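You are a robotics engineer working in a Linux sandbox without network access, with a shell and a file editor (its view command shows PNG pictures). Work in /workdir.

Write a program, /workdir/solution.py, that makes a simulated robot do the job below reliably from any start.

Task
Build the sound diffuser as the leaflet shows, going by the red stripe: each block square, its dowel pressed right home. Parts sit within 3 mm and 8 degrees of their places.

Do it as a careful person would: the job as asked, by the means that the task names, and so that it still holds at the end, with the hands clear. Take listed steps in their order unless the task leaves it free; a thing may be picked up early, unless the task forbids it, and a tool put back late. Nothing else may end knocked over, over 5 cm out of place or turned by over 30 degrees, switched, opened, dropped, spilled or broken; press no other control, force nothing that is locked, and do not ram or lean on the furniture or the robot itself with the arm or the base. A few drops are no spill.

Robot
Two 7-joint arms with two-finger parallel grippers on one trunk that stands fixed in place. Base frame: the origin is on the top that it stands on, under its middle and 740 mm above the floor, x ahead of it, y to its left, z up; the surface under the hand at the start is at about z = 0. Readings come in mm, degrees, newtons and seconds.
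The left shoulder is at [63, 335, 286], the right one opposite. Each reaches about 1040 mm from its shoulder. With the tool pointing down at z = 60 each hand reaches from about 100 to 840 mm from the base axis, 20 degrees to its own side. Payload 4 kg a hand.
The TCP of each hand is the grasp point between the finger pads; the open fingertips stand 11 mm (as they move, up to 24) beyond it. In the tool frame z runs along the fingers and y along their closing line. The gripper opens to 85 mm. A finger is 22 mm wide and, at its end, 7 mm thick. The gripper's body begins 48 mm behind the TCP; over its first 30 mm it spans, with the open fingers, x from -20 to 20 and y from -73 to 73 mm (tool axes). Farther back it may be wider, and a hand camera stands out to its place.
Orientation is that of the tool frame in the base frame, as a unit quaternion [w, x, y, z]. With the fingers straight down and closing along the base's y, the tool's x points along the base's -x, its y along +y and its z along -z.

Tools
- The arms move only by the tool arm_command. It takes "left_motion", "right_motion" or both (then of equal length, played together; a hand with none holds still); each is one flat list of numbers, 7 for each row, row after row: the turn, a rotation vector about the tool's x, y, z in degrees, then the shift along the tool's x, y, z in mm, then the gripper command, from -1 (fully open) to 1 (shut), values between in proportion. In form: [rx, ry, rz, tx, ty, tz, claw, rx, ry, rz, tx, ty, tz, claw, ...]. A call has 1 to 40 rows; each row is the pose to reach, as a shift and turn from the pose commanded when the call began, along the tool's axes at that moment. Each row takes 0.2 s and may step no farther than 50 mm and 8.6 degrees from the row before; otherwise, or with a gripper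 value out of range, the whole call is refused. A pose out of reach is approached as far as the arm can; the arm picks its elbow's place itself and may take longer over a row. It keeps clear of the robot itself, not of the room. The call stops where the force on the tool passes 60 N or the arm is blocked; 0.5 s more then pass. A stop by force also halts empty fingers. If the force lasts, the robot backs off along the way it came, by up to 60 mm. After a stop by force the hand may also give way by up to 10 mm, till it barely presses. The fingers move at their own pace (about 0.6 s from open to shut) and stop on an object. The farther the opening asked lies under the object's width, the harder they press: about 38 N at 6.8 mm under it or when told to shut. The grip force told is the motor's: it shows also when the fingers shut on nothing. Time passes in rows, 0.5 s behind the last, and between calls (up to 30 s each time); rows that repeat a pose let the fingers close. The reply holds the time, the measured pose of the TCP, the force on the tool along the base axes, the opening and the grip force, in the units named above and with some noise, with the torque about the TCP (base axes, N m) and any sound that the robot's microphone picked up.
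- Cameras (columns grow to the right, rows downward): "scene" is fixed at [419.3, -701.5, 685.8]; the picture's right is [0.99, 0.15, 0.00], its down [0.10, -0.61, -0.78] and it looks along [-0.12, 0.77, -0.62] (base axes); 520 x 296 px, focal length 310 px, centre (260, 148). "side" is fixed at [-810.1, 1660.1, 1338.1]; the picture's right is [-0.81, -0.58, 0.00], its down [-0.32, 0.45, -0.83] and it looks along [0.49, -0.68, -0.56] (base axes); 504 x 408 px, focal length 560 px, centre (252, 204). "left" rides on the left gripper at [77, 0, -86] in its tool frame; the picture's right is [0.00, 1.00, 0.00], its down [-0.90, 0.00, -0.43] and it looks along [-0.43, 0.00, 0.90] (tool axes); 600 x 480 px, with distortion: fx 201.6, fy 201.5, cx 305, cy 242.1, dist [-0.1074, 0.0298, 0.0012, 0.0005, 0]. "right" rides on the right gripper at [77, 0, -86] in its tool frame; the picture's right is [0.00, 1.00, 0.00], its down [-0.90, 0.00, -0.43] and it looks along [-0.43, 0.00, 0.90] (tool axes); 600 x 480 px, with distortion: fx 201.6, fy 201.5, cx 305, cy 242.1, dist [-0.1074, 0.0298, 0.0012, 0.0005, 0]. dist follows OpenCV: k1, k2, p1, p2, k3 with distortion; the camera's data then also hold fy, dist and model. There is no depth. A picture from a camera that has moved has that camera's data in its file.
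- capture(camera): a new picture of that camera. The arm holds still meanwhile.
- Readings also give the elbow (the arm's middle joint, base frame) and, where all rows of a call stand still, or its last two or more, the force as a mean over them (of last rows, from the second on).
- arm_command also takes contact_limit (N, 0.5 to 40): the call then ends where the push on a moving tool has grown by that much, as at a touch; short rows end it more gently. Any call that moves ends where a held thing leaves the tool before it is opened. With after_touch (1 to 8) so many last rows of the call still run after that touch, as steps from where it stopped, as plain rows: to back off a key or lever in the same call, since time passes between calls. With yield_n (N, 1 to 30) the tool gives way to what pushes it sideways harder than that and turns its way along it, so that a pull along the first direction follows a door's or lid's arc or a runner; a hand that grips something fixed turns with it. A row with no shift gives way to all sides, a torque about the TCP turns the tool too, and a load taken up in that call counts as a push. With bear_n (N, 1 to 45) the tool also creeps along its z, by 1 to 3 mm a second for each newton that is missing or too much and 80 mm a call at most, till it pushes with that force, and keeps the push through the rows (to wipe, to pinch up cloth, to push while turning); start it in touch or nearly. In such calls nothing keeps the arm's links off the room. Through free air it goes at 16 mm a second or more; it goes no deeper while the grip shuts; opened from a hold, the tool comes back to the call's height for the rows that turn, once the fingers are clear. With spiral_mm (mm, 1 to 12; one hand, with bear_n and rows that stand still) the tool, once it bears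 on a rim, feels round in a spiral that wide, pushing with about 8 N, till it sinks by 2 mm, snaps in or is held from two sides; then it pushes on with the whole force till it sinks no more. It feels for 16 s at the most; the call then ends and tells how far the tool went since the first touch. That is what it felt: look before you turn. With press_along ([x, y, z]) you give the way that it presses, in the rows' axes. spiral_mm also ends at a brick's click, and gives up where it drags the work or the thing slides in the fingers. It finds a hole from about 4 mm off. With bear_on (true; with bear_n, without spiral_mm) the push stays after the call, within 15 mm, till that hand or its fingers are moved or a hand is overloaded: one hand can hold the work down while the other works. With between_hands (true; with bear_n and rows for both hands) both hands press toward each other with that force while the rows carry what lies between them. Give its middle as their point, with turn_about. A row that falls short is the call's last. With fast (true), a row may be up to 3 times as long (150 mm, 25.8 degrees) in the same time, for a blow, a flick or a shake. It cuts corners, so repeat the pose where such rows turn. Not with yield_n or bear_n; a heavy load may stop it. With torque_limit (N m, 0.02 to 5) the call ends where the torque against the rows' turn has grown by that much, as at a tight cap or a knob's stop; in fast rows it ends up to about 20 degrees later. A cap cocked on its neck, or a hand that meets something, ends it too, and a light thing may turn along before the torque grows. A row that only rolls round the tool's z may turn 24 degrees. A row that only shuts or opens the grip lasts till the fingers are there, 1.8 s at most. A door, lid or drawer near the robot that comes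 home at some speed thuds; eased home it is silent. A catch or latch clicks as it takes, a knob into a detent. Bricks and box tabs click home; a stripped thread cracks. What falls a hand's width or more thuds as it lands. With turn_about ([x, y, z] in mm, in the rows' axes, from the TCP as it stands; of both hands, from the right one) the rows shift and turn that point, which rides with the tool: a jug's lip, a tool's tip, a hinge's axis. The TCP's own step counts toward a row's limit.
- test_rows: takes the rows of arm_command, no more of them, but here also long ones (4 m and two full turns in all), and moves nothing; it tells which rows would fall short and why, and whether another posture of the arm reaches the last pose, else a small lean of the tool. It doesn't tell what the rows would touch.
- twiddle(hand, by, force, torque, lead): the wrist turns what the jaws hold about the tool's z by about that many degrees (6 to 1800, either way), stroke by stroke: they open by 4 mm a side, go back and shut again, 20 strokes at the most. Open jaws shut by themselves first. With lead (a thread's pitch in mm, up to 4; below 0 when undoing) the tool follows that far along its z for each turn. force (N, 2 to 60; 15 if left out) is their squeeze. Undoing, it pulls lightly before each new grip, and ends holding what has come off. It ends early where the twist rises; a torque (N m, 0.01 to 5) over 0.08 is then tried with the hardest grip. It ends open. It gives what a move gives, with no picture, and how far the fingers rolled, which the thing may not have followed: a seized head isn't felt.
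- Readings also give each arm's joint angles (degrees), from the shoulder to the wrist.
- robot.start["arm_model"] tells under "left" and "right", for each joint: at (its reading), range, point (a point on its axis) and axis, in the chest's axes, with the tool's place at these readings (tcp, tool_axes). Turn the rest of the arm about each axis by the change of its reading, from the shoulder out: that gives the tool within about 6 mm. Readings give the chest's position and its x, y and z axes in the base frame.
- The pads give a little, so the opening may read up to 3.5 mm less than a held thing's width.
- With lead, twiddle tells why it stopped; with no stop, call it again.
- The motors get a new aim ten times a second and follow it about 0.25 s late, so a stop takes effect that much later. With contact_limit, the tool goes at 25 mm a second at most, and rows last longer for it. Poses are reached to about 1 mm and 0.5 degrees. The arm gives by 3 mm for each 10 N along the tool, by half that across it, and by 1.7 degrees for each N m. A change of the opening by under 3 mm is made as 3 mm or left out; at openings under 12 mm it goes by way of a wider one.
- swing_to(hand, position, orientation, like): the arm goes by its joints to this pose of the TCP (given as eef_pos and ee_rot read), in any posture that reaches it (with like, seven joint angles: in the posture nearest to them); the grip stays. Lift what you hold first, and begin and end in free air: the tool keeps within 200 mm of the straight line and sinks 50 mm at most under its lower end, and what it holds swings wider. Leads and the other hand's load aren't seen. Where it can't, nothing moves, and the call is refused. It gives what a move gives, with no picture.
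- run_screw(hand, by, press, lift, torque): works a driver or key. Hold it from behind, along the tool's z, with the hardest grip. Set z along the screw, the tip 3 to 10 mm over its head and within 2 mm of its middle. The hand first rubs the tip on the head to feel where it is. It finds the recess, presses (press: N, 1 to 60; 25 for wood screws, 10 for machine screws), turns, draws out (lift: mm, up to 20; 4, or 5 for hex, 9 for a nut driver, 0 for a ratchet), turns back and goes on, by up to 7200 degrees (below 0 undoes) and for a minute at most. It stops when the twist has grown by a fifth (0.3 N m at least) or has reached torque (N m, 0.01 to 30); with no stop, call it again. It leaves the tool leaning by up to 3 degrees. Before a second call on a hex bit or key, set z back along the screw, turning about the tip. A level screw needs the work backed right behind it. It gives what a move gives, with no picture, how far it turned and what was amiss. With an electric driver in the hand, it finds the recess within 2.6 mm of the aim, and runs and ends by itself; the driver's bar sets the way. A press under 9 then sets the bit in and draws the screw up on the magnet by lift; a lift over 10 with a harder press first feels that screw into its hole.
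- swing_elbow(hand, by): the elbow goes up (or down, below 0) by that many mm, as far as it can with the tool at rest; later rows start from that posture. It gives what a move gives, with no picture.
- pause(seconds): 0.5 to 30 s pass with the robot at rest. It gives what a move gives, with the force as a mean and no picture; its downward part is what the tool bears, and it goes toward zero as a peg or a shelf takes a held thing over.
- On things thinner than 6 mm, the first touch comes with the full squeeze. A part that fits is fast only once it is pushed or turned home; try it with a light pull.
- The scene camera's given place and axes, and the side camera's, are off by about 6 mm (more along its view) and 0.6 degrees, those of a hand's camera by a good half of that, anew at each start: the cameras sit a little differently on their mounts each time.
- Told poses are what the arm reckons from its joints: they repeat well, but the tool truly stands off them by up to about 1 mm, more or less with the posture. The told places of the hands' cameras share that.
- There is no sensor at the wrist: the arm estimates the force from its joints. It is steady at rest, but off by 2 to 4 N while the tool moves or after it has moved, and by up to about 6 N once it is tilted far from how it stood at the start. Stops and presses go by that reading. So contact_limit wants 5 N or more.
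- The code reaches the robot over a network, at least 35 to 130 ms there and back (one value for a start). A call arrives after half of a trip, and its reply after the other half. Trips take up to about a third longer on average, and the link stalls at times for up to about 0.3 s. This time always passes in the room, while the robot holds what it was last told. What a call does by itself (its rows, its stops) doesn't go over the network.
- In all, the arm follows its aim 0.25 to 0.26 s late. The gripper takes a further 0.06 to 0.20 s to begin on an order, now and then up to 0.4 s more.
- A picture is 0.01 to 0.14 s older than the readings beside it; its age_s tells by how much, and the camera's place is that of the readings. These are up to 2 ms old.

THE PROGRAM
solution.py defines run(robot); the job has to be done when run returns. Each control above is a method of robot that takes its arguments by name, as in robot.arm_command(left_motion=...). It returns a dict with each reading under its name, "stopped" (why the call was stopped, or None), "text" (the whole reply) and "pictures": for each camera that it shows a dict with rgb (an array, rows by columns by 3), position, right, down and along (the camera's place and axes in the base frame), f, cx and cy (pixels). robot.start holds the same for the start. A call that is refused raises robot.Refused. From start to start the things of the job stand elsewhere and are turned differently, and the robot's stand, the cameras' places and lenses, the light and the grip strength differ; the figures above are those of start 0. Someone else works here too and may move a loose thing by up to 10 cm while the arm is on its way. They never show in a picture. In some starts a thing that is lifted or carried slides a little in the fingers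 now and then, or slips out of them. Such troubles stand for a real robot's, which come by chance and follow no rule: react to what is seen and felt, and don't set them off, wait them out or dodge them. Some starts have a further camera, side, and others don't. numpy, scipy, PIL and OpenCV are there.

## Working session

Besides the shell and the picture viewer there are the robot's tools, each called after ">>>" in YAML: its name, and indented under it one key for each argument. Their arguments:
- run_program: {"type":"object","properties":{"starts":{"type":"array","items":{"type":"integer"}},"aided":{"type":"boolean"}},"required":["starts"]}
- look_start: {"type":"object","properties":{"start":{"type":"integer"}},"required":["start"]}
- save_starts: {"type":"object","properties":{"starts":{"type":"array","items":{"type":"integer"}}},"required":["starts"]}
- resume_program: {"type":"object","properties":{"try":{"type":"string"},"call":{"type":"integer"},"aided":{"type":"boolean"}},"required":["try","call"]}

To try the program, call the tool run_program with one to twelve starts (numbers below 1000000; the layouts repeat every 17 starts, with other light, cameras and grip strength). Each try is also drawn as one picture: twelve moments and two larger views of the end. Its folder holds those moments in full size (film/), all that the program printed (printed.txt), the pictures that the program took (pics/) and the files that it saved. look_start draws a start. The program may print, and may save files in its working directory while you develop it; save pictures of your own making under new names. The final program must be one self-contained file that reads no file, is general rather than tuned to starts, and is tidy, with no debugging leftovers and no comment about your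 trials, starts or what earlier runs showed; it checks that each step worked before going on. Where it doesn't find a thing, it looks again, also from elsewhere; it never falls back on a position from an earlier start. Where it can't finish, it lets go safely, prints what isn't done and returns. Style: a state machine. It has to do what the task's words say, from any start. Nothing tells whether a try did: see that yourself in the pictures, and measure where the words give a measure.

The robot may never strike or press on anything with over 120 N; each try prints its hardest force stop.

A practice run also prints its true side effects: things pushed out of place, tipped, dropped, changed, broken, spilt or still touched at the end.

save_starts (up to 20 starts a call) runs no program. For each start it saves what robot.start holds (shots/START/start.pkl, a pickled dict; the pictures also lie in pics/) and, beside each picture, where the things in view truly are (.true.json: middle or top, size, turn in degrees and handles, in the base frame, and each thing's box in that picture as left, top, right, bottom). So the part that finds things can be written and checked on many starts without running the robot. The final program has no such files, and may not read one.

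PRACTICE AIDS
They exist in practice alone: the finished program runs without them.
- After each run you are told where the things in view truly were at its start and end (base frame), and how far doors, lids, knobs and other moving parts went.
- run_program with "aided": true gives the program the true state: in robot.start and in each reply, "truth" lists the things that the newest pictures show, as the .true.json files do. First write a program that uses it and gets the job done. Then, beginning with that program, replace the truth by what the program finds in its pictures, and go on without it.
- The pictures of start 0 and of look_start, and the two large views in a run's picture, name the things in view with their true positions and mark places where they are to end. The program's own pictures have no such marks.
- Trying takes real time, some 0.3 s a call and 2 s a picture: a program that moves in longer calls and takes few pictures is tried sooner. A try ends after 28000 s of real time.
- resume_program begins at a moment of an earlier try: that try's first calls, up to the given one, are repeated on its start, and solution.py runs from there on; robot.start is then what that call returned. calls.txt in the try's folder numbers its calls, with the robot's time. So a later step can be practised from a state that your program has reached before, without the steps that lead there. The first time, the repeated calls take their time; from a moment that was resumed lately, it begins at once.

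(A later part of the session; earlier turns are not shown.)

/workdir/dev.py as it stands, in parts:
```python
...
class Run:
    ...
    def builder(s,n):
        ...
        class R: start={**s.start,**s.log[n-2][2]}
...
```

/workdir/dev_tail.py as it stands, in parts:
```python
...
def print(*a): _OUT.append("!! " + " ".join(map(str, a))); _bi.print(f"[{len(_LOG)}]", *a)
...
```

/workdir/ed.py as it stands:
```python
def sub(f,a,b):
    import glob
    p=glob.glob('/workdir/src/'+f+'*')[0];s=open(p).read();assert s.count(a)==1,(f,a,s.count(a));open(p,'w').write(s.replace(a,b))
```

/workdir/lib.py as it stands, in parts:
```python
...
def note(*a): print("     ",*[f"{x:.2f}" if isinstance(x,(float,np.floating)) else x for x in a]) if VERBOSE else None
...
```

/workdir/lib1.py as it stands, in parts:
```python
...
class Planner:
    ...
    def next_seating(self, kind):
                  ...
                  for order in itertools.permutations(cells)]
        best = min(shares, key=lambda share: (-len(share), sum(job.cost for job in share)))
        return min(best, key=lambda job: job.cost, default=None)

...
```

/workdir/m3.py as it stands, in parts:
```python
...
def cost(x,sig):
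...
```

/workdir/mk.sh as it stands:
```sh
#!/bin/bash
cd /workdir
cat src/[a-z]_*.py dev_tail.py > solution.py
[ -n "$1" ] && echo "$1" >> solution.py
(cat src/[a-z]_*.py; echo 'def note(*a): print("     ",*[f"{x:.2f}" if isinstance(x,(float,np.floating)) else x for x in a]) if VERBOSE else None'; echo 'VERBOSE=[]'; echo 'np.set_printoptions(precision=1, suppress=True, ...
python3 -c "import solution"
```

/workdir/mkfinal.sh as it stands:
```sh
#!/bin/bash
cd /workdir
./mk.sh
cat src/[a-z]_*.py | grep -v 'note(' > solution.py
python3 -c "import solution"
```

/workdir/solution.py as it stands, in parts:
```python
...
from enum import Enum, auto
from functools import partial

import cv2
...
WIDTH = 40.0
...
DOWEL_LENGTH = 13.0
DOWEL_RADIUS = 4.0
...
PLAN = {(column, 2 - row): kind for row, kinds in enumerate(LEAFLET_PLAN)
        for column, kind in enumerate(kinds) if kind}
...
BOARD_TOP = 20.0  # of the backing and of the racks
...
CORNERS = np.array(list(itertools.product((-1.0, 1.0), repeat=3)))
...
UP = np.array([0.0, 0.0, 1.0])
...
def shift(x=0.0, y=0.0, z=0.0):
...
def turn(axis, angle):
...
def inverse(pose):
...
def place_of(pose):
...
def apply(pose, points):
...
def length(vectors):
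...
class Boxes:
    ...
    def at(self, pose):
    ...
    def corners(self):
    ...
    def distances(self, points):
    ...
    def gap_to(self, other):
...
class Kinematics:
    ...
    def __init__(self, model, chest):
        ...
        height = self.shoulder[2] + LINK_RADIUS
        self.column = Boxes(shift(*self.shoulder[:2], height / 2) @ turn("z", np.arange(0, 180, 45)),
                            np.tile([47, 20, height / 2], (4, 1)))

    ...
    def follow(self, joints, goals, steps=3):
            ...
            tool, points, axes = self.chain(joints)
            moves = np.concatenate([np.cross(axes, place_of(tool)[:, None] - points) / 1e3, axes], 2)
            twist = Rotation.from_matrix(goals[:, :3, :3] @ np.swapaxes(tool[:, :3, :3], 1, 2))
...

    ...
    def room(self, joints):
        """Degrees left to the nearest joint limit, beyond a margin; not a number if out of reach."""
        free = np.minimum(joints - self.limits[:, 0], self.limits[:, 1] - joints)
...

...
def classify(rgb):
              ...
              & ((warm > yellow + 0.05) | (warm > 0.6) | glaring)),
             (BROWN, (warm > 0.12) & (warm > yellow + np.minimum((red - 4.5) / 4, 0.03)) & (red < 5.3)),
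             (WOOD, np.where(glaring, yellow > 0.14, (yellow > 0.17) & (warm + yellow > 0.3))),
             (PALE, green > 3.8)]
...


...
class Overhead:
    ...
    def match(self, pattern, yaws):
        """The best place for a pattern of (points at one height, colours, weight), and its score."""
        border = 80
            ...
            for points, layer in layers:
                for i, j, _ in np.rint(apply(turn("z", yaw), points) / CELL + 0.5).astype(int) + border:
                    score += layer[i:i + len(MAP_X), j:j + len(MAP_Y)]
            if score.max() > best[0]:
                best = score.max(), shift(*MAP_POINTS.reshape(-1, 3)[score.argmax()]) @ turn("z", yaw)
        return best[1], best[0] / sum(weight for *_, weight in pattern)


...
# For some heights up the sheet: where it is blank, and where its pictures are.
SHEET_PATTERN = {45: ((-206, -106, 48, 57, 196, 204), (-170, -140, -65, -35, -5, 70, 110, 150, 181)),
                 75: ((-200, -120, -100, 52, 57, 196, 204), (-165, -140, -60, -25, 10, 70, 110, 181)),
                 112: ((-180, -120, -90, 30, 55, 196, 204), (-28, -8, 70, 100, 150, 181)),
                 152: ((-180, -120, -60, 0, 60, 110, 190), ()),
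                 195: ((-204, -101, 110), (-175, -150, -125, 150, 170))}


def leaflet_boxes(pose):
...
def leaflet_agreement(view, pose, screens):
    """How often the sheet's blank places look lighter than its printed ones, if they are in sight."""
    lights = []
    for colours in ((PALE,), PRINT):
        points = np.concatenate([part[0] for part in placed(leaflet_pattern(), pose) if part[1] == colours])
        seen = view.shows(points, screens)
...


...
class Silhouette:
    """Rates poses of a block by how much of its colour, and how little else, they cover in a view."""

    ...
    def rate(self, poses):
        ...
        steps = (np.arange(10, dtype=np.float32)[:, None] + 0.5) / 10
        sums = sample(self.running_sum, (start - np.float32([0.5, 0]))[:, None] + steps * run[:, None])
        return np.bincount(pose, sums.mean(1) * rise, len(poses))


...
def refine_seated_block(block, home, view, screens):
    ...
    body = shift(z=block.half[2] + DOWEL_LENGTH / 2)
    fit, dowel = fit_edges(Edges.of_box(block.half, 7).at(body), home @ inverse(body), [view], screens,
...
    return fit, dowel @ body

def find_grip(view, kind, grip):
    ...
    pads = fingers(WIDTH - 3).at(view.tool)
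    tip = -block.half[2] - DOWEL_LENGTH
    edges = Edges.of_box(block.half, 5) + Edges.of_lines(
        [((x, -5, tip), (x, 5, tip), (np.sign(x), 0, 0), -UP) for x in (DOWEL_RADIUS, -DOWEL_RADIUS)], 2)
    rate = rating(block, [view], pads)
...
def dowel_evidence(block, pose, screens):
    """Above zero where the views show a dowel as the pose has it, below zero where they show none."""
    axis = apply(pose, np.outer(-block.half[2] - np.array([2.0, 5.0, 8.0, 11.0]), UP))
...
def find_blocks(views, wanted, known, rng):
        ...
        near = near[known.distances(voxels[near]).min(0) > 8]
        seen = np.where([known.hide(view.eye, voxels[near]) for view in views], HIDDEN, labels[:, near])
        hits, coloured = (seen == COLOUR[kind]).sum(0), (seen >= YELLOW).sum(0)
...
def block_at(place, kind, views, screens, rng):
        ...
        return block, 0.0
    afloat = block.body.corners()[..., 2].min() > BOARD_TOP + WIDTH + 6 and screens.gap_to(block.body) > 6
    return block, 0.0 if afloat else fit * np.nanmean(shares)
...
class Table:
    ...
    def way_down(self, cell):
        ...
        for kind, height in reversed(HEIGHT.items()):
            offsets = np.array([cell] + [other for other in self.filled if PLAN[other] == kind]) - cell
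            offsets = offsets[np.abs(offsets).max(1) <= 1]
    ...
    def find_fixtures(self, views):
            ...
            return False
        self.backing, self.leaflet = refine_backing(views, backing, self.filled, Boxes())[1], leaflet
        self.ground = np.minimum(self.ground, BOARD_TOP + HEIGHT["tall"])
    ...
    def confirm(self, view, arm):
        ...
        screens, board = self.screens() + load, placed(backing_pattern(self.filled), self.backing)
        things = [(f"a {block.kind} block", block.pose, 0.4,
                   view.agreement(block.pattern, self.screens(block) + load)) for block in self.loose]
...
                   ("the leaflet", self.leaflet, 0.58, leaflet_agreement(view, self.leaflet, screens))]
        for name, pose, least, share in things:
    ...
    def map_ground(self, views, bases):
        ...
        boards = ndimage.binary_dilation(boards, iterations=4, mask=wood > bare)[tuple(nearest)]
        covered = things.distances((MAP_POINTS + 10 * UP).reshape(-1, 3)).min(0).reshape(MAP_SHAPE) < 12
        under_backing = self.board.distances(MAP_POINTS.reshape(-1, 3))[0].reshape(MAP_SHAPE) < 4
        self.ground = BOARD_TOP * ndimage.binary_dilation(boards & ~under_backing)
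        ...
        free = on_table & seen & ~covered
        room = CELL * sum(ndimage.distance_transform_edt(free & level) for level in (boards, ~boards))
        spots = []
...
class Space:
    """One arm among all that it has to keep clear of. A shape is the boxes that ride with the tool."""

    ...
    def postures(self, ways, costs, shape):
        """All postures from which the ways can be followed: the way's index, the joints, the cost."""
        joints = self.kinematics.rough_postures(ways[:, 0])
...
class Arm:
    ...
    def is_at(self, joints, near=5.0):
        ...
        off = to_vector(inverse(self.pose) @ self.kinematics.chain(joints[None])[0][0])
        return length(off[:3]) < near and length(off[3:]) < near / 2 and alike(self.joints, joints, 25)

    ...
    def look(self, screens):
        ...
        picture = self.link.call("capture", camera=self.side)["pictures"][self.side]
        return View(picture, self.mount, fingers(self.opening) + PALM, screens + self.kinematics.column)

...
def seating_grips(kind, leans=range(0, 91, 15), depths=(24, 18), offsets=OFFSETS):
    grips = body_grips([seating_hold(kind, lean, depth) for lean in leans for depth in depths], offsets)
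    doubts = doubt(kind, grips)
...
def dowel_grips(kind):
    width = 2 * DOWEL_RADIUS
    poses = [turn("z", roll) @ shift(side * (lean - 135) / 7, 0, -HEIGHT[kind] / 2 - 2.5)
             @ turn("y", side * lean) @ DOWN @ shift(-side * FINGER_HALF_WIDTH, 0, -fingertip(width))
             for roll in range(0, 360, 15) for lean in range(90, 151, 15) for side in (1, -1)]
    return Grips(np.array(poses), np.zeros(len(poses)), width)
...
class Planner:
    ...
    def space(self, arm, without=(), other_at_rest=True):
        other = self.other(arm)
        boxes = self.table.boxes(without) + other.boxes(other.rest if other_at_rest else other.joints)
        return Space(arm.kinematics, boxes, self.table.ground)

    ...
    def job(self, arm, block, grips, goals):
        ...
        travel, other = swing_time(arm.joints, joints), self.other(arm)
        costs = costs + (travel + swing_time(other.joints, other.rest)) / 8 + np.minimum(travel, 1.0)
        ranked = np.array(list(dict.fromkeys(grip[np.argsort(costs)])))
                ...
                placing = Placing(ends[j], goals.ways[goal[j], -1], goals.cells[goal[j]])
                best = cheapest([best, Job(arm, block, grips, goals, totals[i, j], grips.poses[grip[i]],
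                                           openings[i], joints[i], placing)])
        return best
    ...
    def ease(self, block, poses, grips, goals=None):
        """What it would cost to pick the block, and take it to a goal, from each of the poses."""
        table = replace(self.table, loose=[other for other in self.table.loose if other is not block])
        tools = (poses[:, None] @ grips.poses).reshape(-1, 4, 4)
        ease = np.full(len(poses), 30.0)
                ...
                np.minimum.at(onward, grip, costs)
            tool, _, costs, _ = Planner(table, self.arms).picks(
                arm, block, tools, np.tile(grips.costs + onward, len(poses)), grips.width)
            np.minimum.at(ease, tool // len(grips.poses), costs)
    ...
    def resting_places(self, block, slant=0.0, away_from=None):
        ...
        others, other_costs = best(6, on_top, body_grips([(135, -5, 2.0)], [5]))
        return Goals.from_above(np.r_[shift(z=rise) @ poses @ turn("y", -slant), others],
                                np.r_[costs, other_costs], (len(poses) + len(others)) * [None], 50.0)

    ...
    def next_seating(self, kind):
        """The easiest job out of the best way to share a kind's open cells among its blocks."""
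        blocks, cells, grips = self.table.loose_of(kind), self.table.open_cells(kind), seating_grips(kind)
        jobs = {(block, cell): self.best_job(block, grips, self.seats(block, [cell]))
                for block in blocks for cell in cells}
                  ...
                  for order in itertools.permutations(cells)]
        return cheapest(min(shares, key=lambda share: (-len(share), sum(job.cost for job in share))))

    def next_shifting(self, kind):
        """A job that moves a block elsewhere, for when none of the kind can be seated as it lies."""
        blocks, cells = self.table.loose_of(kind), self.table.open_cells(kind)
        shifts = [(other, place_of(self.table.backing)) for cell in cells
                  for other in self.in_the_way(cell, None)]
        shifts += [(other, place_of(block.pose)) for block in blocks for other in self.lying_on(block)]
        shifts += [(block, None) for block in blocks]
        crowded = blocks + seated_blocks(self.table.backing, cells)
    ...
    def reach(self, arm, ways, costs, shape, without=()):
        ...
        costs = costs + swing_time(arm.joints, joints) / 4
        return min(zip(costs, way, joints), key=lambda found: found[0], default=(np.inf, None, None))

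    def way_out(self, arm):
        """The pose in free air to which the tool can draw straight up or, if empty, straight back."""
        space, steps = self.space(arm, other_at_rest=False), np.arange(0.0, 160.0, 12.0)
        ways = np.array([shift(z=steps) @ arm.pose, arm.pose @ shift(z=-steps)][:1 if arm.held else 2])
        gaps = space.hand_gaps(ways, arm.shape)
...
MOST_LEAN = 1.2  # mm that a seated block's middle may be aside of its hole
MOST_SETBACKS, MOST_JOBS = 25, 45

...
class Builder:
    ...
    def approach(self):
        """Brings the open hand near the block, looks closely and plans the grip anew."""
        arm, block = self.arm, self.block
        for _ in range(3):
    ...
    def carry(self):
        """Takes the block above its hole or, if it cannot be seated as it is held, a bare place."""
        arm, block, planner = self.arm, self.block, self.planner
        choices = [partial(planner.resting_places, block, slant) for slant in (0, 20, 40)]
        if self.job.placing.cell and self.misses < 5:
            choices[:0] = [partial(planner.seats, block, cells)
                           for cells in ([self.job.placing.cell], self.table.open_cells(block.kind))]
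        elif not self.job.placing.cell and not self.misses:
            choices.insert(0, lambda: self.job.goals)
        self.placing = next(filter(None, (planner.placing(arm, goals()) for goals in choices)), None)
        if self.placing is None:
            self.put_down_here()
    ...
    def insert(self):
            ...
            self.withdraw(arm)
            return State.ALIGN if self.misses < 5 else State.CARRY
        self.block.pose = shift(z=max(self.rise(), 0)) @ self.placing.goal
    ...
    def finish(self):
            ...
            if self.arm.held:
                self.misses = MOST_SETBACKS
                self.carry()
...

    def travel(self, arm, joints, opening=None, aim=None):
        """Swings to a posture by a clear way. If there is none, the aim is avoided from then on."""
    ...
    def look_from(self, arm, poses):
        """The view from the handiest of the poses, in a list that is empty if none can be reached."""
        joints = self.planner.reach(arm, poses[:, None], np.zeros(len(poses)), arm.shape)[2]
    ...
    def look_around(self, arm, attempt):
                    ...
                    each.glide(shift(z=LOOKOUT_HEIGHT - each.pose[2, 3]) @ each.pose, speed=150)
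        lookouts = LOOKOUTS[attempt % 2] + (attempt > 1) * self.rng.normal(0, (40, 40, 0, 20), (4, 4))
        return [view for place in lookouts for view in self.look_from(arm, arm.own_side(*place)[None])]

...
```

```bash
cd /workdir && cp -r src src_bak && cat > e1.py <<'E'
from ed import sub
sub('c_','''        self.column = Boxes(shift(*self.shoulder[:2], height / 2) @ turn("z", np.arange(0, 180, 45)),
                            np.tile([47, 20, height / 2], (4, 1)))''','''        slabs = shift(*self.shoulder[:2], height / 2) @ turn("z", np.arange(0, 180, 45))
        self.column = Boxes(slabs, np.tile([47, 20, height / 2], (4, 1)))''')
sub('c_','''            moves = np.concatenate([np.cross(axes, place_of(tool)[:, None] - points) / 1e3, axes], 2)''','''            levers = (place_of(tool)[:, None] - points) / 1e3
            moves = np.concatenate([np.cross(axes, levers), axes], 2)''')
sub('c_','Degrees left to the nearest joint limit, beyond a margin; not a number if out of reach.','Degrees to the nearest joint limit, less a margin; not a number if out of reach.')
sub('d_','''(warm > yellow + np.minimum((red - 4.5) / 4, 0.03)) & (red < 5.3)),''','''(warm > yellow + np.minimum((red - 4.5) / 4, 0.03))
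              & (red < 5.3)),''')
sub('d_','The best place for a pattern of (points at one height, colours, weight), and its score.','The best pose for a pattern of (level points, colours, weight), and its score.')
sub('d_','''                for i, j, _ in np.rint(apply(turn("z", yaw), points) / CELL + 0.5).astype(int) + border:''','''                cells = np.rint(apply(turn("z", yaw), points) / CELL + 0.5).astype(int)
                for i, j, _ in cells + border:''')
sub('d_','''                best = score.max(), shift(*MAP_POINTS.reshape(-1, 3)[score.argmax()]) @ turn("z", yaw)''','''                place = MAP_POINTS.reshape(-1, 3)[score.argmax()]
                best = score.max(), shift(*place) @ turn("z", yaw)''')
sub('e_','''SHEET_PATTERN = {45: ((-206, -106, 48, 57, 196, 204), (-170, -140, -65, -35, -5, 70, 110, 150, 181)),
                 75: ((-200, -120, -100, 52, 57, 196, 204), (-165, -140, -60, -25, 10, 70, 110, 181)),
                 112: ((-180, -120, -90, 30, 55, 196, 204), (-28, -8, 70, 100, 150, 181)),
                 152: ((-180, -120, -60, 0, 60, 110, 190), ()),
                 195: ((-204, -101, 110), (-175, -150, -125, 150, 170))}''','''SHEET_PATTERN = {
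    45: ((-206, -106, 48, 57, 196, 204), (-170, -140, -65, -35, -5, 70, 110, 150, 181)),
    75: ((-200, -120, -100, 52, 57, 196, 204), (-165, -140, -60, -25, 10, 70, 110, 181)),
    112: ((-180, -120, -90, 30, 55, 196, 204), (-28, -8, 70, 100, 150, 181)),
    152: ((-180, -120, -60, 0, 60, 110, 190), ()),
    195: ((-204, -101, 110), (-175, -150, -125, 150, 170)),
}''')
sub('e_',"How often the sheet's blank places look lighter than its printed ones, if they are in sight.","How often the sheet's blank places look lighter than its printed ones, if in sight.")
sub('e_','''    lights = []
    for colours in ((PALE,), PRINT):
        points = np.concatenate([part[0] for part in placed(leaflet_pattern(), pose) if part[1] == colours])''','''    pattern, lights = placed(leaflet_pattern(), pose), []
    for wanted in ((PALE,), PRINT):
        points = np.concatenate([points for points, colours, _ in pattern if colours == wanted])''')
sub('e_','Rates poses of a block by how much of its colour, and how little else, they cover in a view.',"Rates a block's poses by how much of its colour, and how little else, they cover.")
sub('e_','''        sums = sample(self.running_sum, (start - np.float32([0.5, 0]))[:, None] + steps * run[:, None])
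        return np.bincount(pose, sums.mean(1) * rise, len(poses))''','''        pixels = (start - np.float32([0.5, 0]))[:, None] + steps * run[:, None]
        return np.bincount(pose, sample(self.running_sum, pixels).mean(1) * rise, len(poses))''')
sub('e_','''    fit, dowel = fit_edges(Edges.of_box(block.half, 7).at(body), home @ inverse(body), [view], screens,
                           (0.3, 0.3, 0.5, 2, 2, 4), (5, 3.5, 2.5, 1.5))''','''    fit, dowel = fit_edges(Edges.of_box(block.half, 7).at(body), home @ inverse(body), [view],
                           screens, (0.3, 0.3, 0.5, 2, 2, 4), (5, 3.5, 2.5, 1.5))''')
sub('e_','''    tip = -block.half[2] - DOWEL_LENGTH
    edges = Edges.of_box(block.half, 5) + Edges.of_lines(
        [((x, -5, tip), (x, 5, tip), (np.sign(x), 0, 0), -UP) for x in (DOWEL_RADIUS, -DOWEL_RADIUS)], 2)''','''    tip, sides = -block.half[2] - DOWEL_LENGTH, (DOWEL_RADIUS, -DOWEL_RADIUS)
    dowel_end = [((x, -5, tip), (x, 5, tip), (np.sign(x), 0, 0), -UP) for x in sides]
    edges = Edges.of_box(block.half, 5) + Edges.of_lines(dowel_end, 2)''')
sub('e_','Above zero where the views show a dowel as the pose has it, below zero where they show none.','Above zero if the views show a dowel where the pose has it, below zero if they show none.')
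sub('e_','''        seen = np.where([known.hide(view.eye, voxels[near]) for view in views], HIDDEN, labels[:, near])''','''        hidden = [known.hide(view.eye, voxels[near]) for view in views]
        seen = np.where(hidden, HIDDEN, labels[:, near])''')
sub('e_','''    afloat = block.body.corners()[..., 2].min() > BOARD_TOP + WIDTH + 6 and screens.gap_to(block.body) > 6''','''    lowest = block.body.corners()[..., 2].min()
    afloat = lowest > BOARD_TOP + WIDTH + 6 and screens.gap_to(block.body) > 6''')
sub('f_','''            offsets = np.array([cell] + [other for other in self.filled if PLAN[other] == kind]) - cell''','''            others = [other for other in self.filled if PLAN[other] == kind]
            offsets = np.array([cell] + others) - cell''')
sub('f_','''        self.backing, self.leaflet = refine_backing(views, backing, self.filled, Boxes())[1], leaflet''','''        _, self.backing = refine_backing(views, backing, self.filled, Boxes())
        self.leaflet = leaflet''')
sub('f_','''        things = [(f"a {block.kind} block", block.pose, 0.4,
                   view.agreement(block.pattern, self.screens(block) + load)) for block in self.loose]
        things += [("the backing", self.backing, 0.7, view.agreement(board, screens, 0.5)),
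                   ("the leaflet", self.leaflet, 0.58, leaflet_agreement(view, self.leaflet, screens))]''','''        sheet = leaflet_agreement(view, self.leaflet, screens)
        things = [(f"a {block.kind} block", block.pose, 0.4,
                   view.agreement(block.pattern, self.screens(block) + load))
                  for block in self.loose]
        things += [("the backing", self.backing, 0.7, view.agreement(board, screens, 0.5)),
                   ("the leaflet", self.leaflet, 0.58, sheet)]''')
sub('f_','''        covered = things.distances((MAP_POINTS + 10 * UP).reshape(-1, 3)).min(0).reshape(MAP_SHAPE) < 12
        under_backing = self.board.distances(MAP_POINTS.reshape(-1, 3))[0].reshape(MAP_SHAPE) < 4''','''        points = MAP_POINTS.reshape(-1, 3)
        covered = things.distances(points + 10 * UP).min(0).reshape(MAP_SHAPE) < 12
        under_backing = self.board.distances(points)[0].reshape(MAP_SHAPE) < 4''')
sub('f_','''        room = CELL * sum(ndimage.distance_transform_edt(free & level) for level in (boards, ~boards))''','''        room = CELL * sum(map(ndimage.distance_transform_edt, (free & boards, free & ~boards)))''')
sub('g_','One arm among all that it has to keep clear of. A shape is the boxes that ride with the tool.','One arm among all that it must keep clear of. A shape is the boxes riding with the tool.')
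sub('g_',"All postures from which the ways can be followed: the way's index, the joints, the cost.","All postures from which the ways can be followed: the way's index, joints and cost.")
sub('h_','''        return length(off[:3]) < near and length(off[3:]) < near / 2 and alike(self.joints, joints, 25)''','''        return max(length(off[:3]), 2 * length(off[3:])) < near and alike(self.joints, joints, 25)''')
sub('h_','''        return View(picture, self.mount, fingers(self.opening) + PALM, screens + self.kinematics.column)''','''        hand = fingers(self.opening) + PALM
        return View(picture, self.mount, hand, screens + self.kinematics.column)''')
sub('i_','''    grips = body_grips([seating_hold(kind, lean, depth) for lean in leans for depth in depths], offsets)''','''    holds = [seating_hold(kind, lean, depth) for lean in leans for depth in depths]
    grips = body_grips(holds, offsets)''')
sub('i_','''    width = 2 * DOWEL_RADIUS
    poses''','''    width = 2 * DOWEL_RADIUS
    tip = fingertip(width)
    poses''')
sub('i_','0, -fingertip(width))\n','0, -tip)\n')
sub('i_','''        boxes = self.table.boxes(without) + other.boxes(other.rest if other_at_rest else other.joints)
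        return Space(arm.kinematics, boxes, self.table.ground)''','''        other_arm = other.boxes(other.rest if other_at_rest else other.joints)
        return Space(arm.kinematics, self.table.boxes(without) + other_arm, self.table.ground)''')
sub('i_','''        costs = costs + (travel + swing_time(other.joints, other.rest)) / 8 + np.minimum(travel, 1.0)''','''        costs += (travel + swing_time(other.joints, other.rest)) / 8 + np.minimum(travel, 1.0)''')
sub('i_','''                best = cheapest([best, Job(arm, block, grips, goals, totals[i, j], grips.poses[grip[i]],
                                           openings[i], joints[i], placing)])''','''                best = cheapest([best, Job(arm, block, grips, goals, totals[i, j],
                                           grips.poses[grip[i]], openings[i], joints[i], placing)])''')
sub('i_','''        table = replace(self.table, loose=[other for other in self.table.loose if other is not block])
''','''        others = [other for other in self.table.loose if other is not block]
        later = Planner(replace(self.table, loose=others), self.arms)
''')
sub('i_','''            tool, _, costs, _ = Planner(table, self.arms).picks(
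                arm, block, tools, np.tile(grips.costs + onward, len(poses)), grips.width)''','''            costs = np.tile(grips.costs + onward, len(poses))
            tool, _, costs, _ = later.picks(arm, block, tools, costs, grips.width)''')
sub('i_','''        return Goals.from_above(np.r_[shift(z=rise) @ poses @ turn("y", -slant), others],
                                np.r_[costs, other_costs], (len(poses) + len(others)) * [None], 50.0)''','''        poses = np.r_[shift(z=rise) @ poses @ turn("y", -slant), others]
        return Goals.from_above(poses, np.r_[costs, other_costs], len(poses) * [None], 50.0)''')
sub('i_','''        blocks, cells, grips = self.table.loose_of(kind), self.table.open_cells(kind), seating_grips(kind)
''','''        blocks, cells = self.table.loose_of(kind), self.table.open_cells(kind)
        grips = seating_grips(kind)
''')
sub('i_','''        return cheapest(min(shares, key=lambda share: (-len(share), sum(job.cost for job in share))))''','''        best = min(shares, key=lambda share: (-len(share), sum(job.cost for job in share)))
        return cheapest(best)''')
sub('i_','A job that moves a block elsewhere, for when none of the kind can be seated as it lies.','A job that moves a block elsewhere, for when none of the kind can be seated yet.')
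sub('i_','''        shifts += [(other, place_of(block.pose)) for block in blocks for other in self.lying_on(block)]''','''        shifts += [(other, place_of(block.pose)) for block in blocks
                   for other in self.lying_on(block)]''')
sub('i_','''        return min(zip(costs, way, joints), key=lambda found: found[0], default=(np.inf, None, None))''','''        return min(zip(costs, way, joints), key=lambda each: each[0], default=(np.inf, None, None))''')
sub('i_','The pose in free air to which the tool can draw straight up or, if empty, straight back.','The pose in free air to which the tool can draw straight up or, if empty, back.')
sub('i_','''        ways = np.array([shift(z=steps) @ arm.pose, arm.pose @ shift(z=-steps)][:1 if arm.held else 2])''','''        up, back = shift(z=steps) @ arm.pose, arm.pose @ shift(z=-steps)
        ways = np.array([up] if arm.held else [up, back])''')
sub('j_','''        choices = [partial(planner.resting_places, block, slant) for slant in (0, 20, 40)]
        if self.job.placing.cell and self.misses < 5:
            choices[:0] = [partial(planner.seats, block, cells)
                           for cells in ([self.job.placing.cell], self.table.open_cells(block.kind))]
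        elif not self.job.placing.cell and not self.misses:
            choices.insert(0, lambda: self.job.goals)
        self.placing = next(filter(None, (planner.placing(arm, goals()) for goals in choices)), None)
''','''        placings = (self.planner.placing(arm, goals) for goals in self.destinations())
        self.placing = next(filter(None, placings), None)
''')
sub('j_','arm, block, planner = self.arm, self.block, self.planner','arm, block = self.arm, self.block')
sub('j_','''    def travel(self, arm''','''    def destinations(self):
        """Sets of goals for the held block, the most welcome first."""
        block, cell = self.block, self.job.placing.cell
        if cell and self.misses < MOST_MISSES:
            yield self.planner.seats(block, [cell])
            yield self.planner.seats(block, self.table.open_cells(block.kind))
        elif not cell and not self.misses:
            yield self.job.goals
        for slant in (0, 20, 40):
            yield self.planner.resting_places(block, slant)

    def travel(self, arm''')
sub('j_','State.ALIGN if self.misses < 5','State.ALIGN if self.misses < MOST_MISSES')
sub('j_','self.misses = MOST_SETBACKS','self.misses = MOST_MISSES')
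sub('j_','MOST_SETBACKS, MOST_JOBS = 25, 45','MOST_MISSES, MOST_SETBACKS, MOST_JOBS = 5, 25, 45')
sub('a_','from functools import partial\n','')
sub('j_','The view from the handiest of the poses, in a list that is empty if none can be reached.','The view from the handiest of the poses, in a list that is empty if none is reached.')
sub('j_','''        lookouts = LOOKOUTS[attempt % 2] + (attempt > 1) * self.rng.normal(0, (40, 40, 0, 20), (4, 4))
        return [view for place in lookouts for view in self.look_from(arm, arm.own_side(*place)[None])]''','''        scatter = (attempt > 1) * self.rng.normal(0, (40, 40, 0, 20), (4, 4))
        return [view for place in LOOKOUTS[attempt % 2] + scatter
                for view in self.look_from(arm, arm.own_side(*place)[None])]''')
E
python3 e1.py; ./mkfinal.sh; awk 'length>100' solution.py; cat > t_unused.py <<'E'
import ast,re,collections
s=open('solution.py').read();t=ast.parse(s);w=collections.Counter(re.findall(r'\w+',s))
for n in ast.walk(t):
    if isinstance(n,(ast.FunctionDef,ast.ClassDef)) and w[n.name]<2: print('def',n.name)
    if isinstance(n,ast.Name) and isinstance(n.ctx,ast.Store) and w[n.id]<2: print('var',n.id)
    if isinstance(n,ast.alias) and w[n.asname or n.name]<2: print('import',n.name)
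    if isinstance(n,ast.FunctionDef):
        st={x.id for x in ast.walk(n) if isinstance(x,ast.Name) and isinstance(x.ctx,ast.Store)}|{a.arg for a in n.args.args};ld={x.id for x in ast.walk(n) if isinstance(x,ast.Name) and isinstance(x.ctx,ast.Load)}
        if st-ld-{'_'}: print('local',n.name,st-ld)
import builtins,solution
names={x.id for x in ast.walk(t) if isinstance(x,ast.Name) and isinstance(x.ctx,ast.Load)}
import symtable
def chk(tb):
    for y in tb.get_symbols():
        if y.is_global() and y.is_referenced() and not hasattr(solution,y.get_name()) and not hasattr(builtins,y.get_name()): print('undefined',tb.get_name(),y.get_name())
    for c in tb.get_children(): chk(c)
chk(symtable.symtable(s,'s','exec'))
E
python3 t_unused.py; cat t_plan.py
```

```text
local climb {'left'}
local find_grip {'merit'}
def __len__
def survey
def choose
def tug
def align
def insert
def check
def straighten
def press
def recover
def inspect
def finish
undefined top row
undefined top kinds
undefined top column
undefined top kind
undefined top cell
import os;os.environ['OMP_NUM_THREADS']=os.environ['OPENBLAS_NUM_THREADS']='1'
from lib import *
import time,pickle,sys
np.set_printoptions(precision=0,suppress=True,linewidth=200)
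L=pickle.load(open('tables2.pkl','rb'));rng=np.random.default_rng(0)
def setq(a,q,o=None):
    a.link.readings[a.side+'_joint angles']=q
    if o: a.link.readings[a.side+'_opening']=o
for n,(run,(st,b,l,bl,g,sp)) in enumerate(L.items()):
    if sys.argv[1] in 'ab':
        if n%2!='ab'.index(sys.argv[1]): continue
    elif run.split('start')[1] not in sys.argv[1:]: continue
    class R: start=st
    link=Link(R);arms=[Arm(link,h) for h in('left','right')]
    t=Table(b,l,[Block(*k) for k in bl if k[1][0,3]<700],[],g,sp);P=Planner(t,arms);t0=time.time()
    for a in arms:setq(a,a.rest)
    print('==',run);s=''
    for kind in HEIGHT:
      for _ in range(6):
        if not [k for k in t.loose if k.kind==kind]:break
        j=P.next_seating(kind) or P.next_shifting(kind)
        if not j: print('   STUCK',[(k.kind,place_of(k.pose),100*k.pose[:3,2]) for k in t.loose if k.kind==kind]);t.loose=[k for k in t.loose if k.kind!=kind];break
        a=j.arm;setq(P.other(a),P.other(a).rest);setq(a,a.joints,j.opening)
        r1=P.space(a).route(a.joints,j.joints,a.shape,rng);T1=swing_time(a.joints,j.joints)
        tool=j.block.pose@j.grip;q=a.kinematics.follow(a.kinematics.follow(j.joints[None],tool[None]),(shift(z=45)@tool)[None])[0]
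        t.loose.remove(j.block);a.held=j.block;a.grip=j.grip;setq(a,q,40)
        r2=P.space(a).route(q,j.placing.joints,a.shape,rng);a.held=None;setq(a,j.placing.joints,52)
        n1,n2=[None if r is None else len(r) for r in(r1,r2)]
        s+=f' {a.side[0]}{j.cost:.0f}'
        if j.cost>9 or not n1 or not n2 or not j.placing.cell:
            print('  ',j.block.kind,place_of(j.block.pose),100*j.block.pose[:3,2],a.side,f'cost {j.cost:.1f} phi {np.degrees(np.arccos(-j.grip[2,2])):.0f} cam {j.grip[2,0]:.1f} lean {np.degrees(np.arccos(-tool[2,2])):.0f} open {j.opening}',j.placing.cell or place_of(j.placing.goal),n1,n2,f'{T1:.0f}s {swing_time(q,j.placing.joints):.0f}s',j.joints)
        if j.placing.cell:t.filled.append(j.placing.cell)
        else: j.block.pose=j.placing.goal;j.block.times_shifted+=1;t.loose.append(j.block)
    print('  ',s,f'{time.time()-t0:.0f}s',flush=True)
```

```bash
cd /workdir && cat > e1.py <<'E'
from ed import sub
sub('e_','for left in range(rounds, 0, -1):','for _ in range(rounds):')
sub('e_','''    merit, pose = max(map(fitted, guesses), key=lambda fit: fit[0])
    note("grip", merit,''','''    _, pose = max(map(fitted, guesses), key=lambda fit: fit[0])
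    note("grip", _,''')
E
python3 e1.py; ./mkfinal.sh; cat > t_stress.py <<'E'
# one due block at a random pose: can the planner get it seated?
from dev import *
np.set_printoptions(precision=0,suppress=True,linewidth=200)
runs={int(d.split('start')[1])%17:os.path.basename(d) for d in sorted(glob.glob('runs/01[2357]_*'))}
def setq(a,q,o=None):
    a.link.readings[a.side+'_joint angles']=q
    if o: a.link.readings[a.side+'_opening']=o
def case(seed):
    rng=np.random.default_rng(seed);R=Run(runs[sorted(runs)[seed%len(runs)]])
    n=rng.choice([n for n,k in R.snap.items() if k['state']=='approach']);b,_=R.builder(n);t=b.table;blk=b.block
    for a in b.arms: setq(a,a.rest,85)
    bases=MAST+b.arms[0].kinematics.column+b.arms[1].kinematics.column
    while True:
        y=t.backing[1,3]+rng.uniform(-480,480)
        att=shift(z=20)@turn('z',rng.uniform(0,360))@turn('y',90) if rng.random()>(.3 if blk.kind=='short' else .05) else shift(z=blk.half[2])@turn('z',rng.uniform(0,360))@turn('y',180)
        p=shift(rng.uniform(20,600),y,0)@att
        g=t.ground[map_cells(apply(p,CORNERS*blk.half))]
        if np.ptp(g)>0 or abs(y)>640: continue
        blk.pose=shift(z=g[0])@p
        if apply(inverse(t.leaflet),place_of(p)[None])[0,1]>0 and abs(apply(inverse(t.leaflet),place_of(p)[None])[0,0])<210: continue
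        if blk.boxes.gap_to(t.boxes([blk])+bases)>1: break
    return b,blk,rng
def play(seed,verbose=False):
    b,blk,rng=case(seed);t=b.table;P=b.planner;p0=blk.pose;s='';t0=time.time();kind=blk.kind;ok=False
    for _ in range(9):
        j=P.next_seating(kind) or P.next_shifting(kind)
        if not j: break
        a=j.arm;setq(P.other(a),P.other(a).rest);setq(a,a.joints,j.opening)
        tool=j.block.pose@j.grip
        if not len(P.space(a).route(a.joints,j.joints,a.shape,rng)): s+=' noway1';P.setbacks.append(tool);continue
        if j.grips.width==WIDTH:
            q=a.kinematics.follow(a.kinematics.follow(j.joints[None],tool[None]),(shift(z=45)@tool)[None])[0]
            t.loose.remove(j.block);a.held=j.block;a.grip=j.grip;setq(a,q,40)
            if not len(P.space(a).route(q,j.placing.joints,a.shape,rng)): s+=' noway2'
            a.held=None;t.loose.append(j.block)
        setq(a,a.rest,52)
        s+=f" {'*' if j.block is blk else ''}{a.side[0]}{j.cost:.0f}{'' if j.placing.cell else 'L' if j.grips.width==WIDTH else 'T'}"
        if verbose: print(s,place_of(j.placing.goal),100*j.placing.goal[:3,2])
        if j.placing.cell:
            t.filled.append(j.placing.cell);t.loose.remove(j.block)
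            if j.block is blk: ok=True;break
        else: j.block.pose=j.placing.goal;j.block.times_shifted+=1
    print(seed,'ok' if ok else 'STUCK',kind,place_of(p0),100*p0[:3,2],'leaf',apply(inverse(t.leaflet),place_of(p0)[None])[0,:2],s,f'{time.time()-t0:.0f}s',flush=True)
if __name__=='__main__':
    for seed in eval(sys.argv[1]): play(seed,len(sys.argv)>2)
E
nohup python3 t_stress.py 'range(0,300)' > st_a.txt 2>&1 &
sleep 100; cat st_a.txt; wc -l solution.py; grep -c note solution.py
```

```text
0 ok tall [492. -48.  60.] [   0.    0. -100.] leaf [268.  26.]  r7 *r10L *r6 6s
1 ok medium [201. 261.  20.] [ 95. -32.   0.] leaf [-317. -281.]  *r11 0s
2 ok tall [ 414. -503.   20.] [ 75. -66.   0.] leaf [337. -67.]  l8 *r7L *l7 4s
3 ok tall [ 270. -502.   20.] [-99. -10.   0.] leaf [ 362. -196.]  l7 *r14L *l7 2s
4 ok long [582. 197.  20.] [-68.  73.   0.] leaf [-262.  108.]  *l8 1s
5 ok long [ 51. 477.  20.] [-22.  97.   0.] leaf [-307. -421.]  *l8 0s
6 ok medium [  25. -437.   20.] [ 59. -81.   0.] leaf [ 454. -423.]  *r8 0s
7 ok tall [482. 224.  60.] [   0.   -0. -100.] leaf [-385.   14.]  *l12L *l10 6s
8 ok long [525. 324.  20.] [ 24. -97.   0.] leaf [-467.   49.]  *r7 1s
9 ok medium [  23. -190.   20.] [92. 40.  0.] leaf [  84. -444.]  *l6 1s
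10 ok long [ 317. -399.   40.] [59. 81.  0.] leaf [ 281. -170.]  *l9 0s
11 ok short [ 106. -172.   20.] [98. 18.  0.] leaf [  43. -368.]  *l7 1s
12 ok long [ 292. -267.   40.] [-96.  29.   0.] leaf [ 212. -167.]  *l8 0s
13 ok tall [548. 471.  20.] [100.   2.   0.] leaf [-491.  137.]  *l7L *l6 3s
14 ok short [ 112. -480.   15.] [   0.   -0. -100.] leaf [ 560. -368.]  r13 *r13L *r9 4s
15 ok tall [463. 283.  20.] [ 98. -20.   0.] leaf [-447.  -46.]  *l11 1s
16 ok long [  46. -550.   20.] [ 61. -79.   0.] leaf [ 479. -398.]  *r10 1s
17 ok long [ 145. -153.   20.] [-68.  74.   0.] leaf [ 365. -324.]  *r15 0s
18 ok tall [ 546. -533.   20.] [  -9. -100.    0.] leaf [461. 101.]  *r7 1s
19 ok long [200. 287.  20.] [93. 37.  0.] leaf [-456. -269.]  r6 l7 *r9L *r8 5s
20 ok tall [ 423. -543.   20.] [100.  -9.   0.] leaf [406. -45.]  *r8L *l6 4s
21 ok medium [576. 382.  20.] [76. 65.  0.] leaf [-447.  101.]  r3 *l9 2s
22 ok long [ 286. -107.   40.] [-57. -82.   0.] leaf [ 266. -161.]  *l10 0s
23 ok short [  57. -101.   20.] [-58.  81.   0.] leaf [ 118. -389.]  l3 r7 *l8L *l9 5s
24 ok medium [  44. -584.   20.] [-80. -60.   0.] leaf [ 425. -421.]  *r14 0s
25 ok long [  21. -624.   20.] [-68.  74.   0.] leaf [ 480. -456.]  l2 l11 *r11L *r8 6s
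26 ok tall [ 578. -439.   20.] [-55.  84.   0.] leaf [289. 129.]  *r7L *l7 2s
27 ok short [190. 160.  35.] [   0.    0. -100.] leaf [-289. -240.]  l4 r5 r7L *l13L *r9 8s
28 ok long [ 49. 198.  20.] [98. 20.  0.] leaf [-327. -417.]  *r7 1s
29 ok tall [ 95. -28.  20.] [-10. 100.   0.] leaf [ -18. -373.]  *l9L *r8 2s
30 ok short [  86. -153.   20.] [ -8. 100.   0.] leaf [  80. -391.]  r10 *l18L *l17L *l10 6s
31 ok long [ 413. -445.   20.] [-99.  17.   0.] leaf [528. -67.]  l2 r2 *r6L *l7 8s
32 ok tall [418. -40.  20.] [-44.  90.   0.] leaf [-121.  -58.]  *r8 0s
33 ok tall [ 137. -226.   20.] [-96. -27.   0.] leaf [ 150. -325.]  *l9L *l6 3s
34 ok short [ 548. -135.   20.] [100.  -0.   0.] leaf [357.  80.]  l3 l5 *r11 5s
35 ok short [  76. -211.   20.] [ 94. -33.   0.] leaf [ 161. -383.]  r5 *l10L *l7 4s
36 ok medium [ 416. -221.   20.] [-82.  57.   0.] leaf [ 55. -61.]  l4 *l12 2s
37 ok short [ 127. -180.   20.] [92. 39.  0.] leaf [  36. -331.]  *l7 0s
38 ok short [ 561. -322.   20.] [-66. -75.   0.] leaf [257.  88.]  *r12 0s
39 ok tall [565. 462.  20.] [13. 99.  0.] leaf [-314.   93.]  *l8 0s
2246 solution.py
0
```

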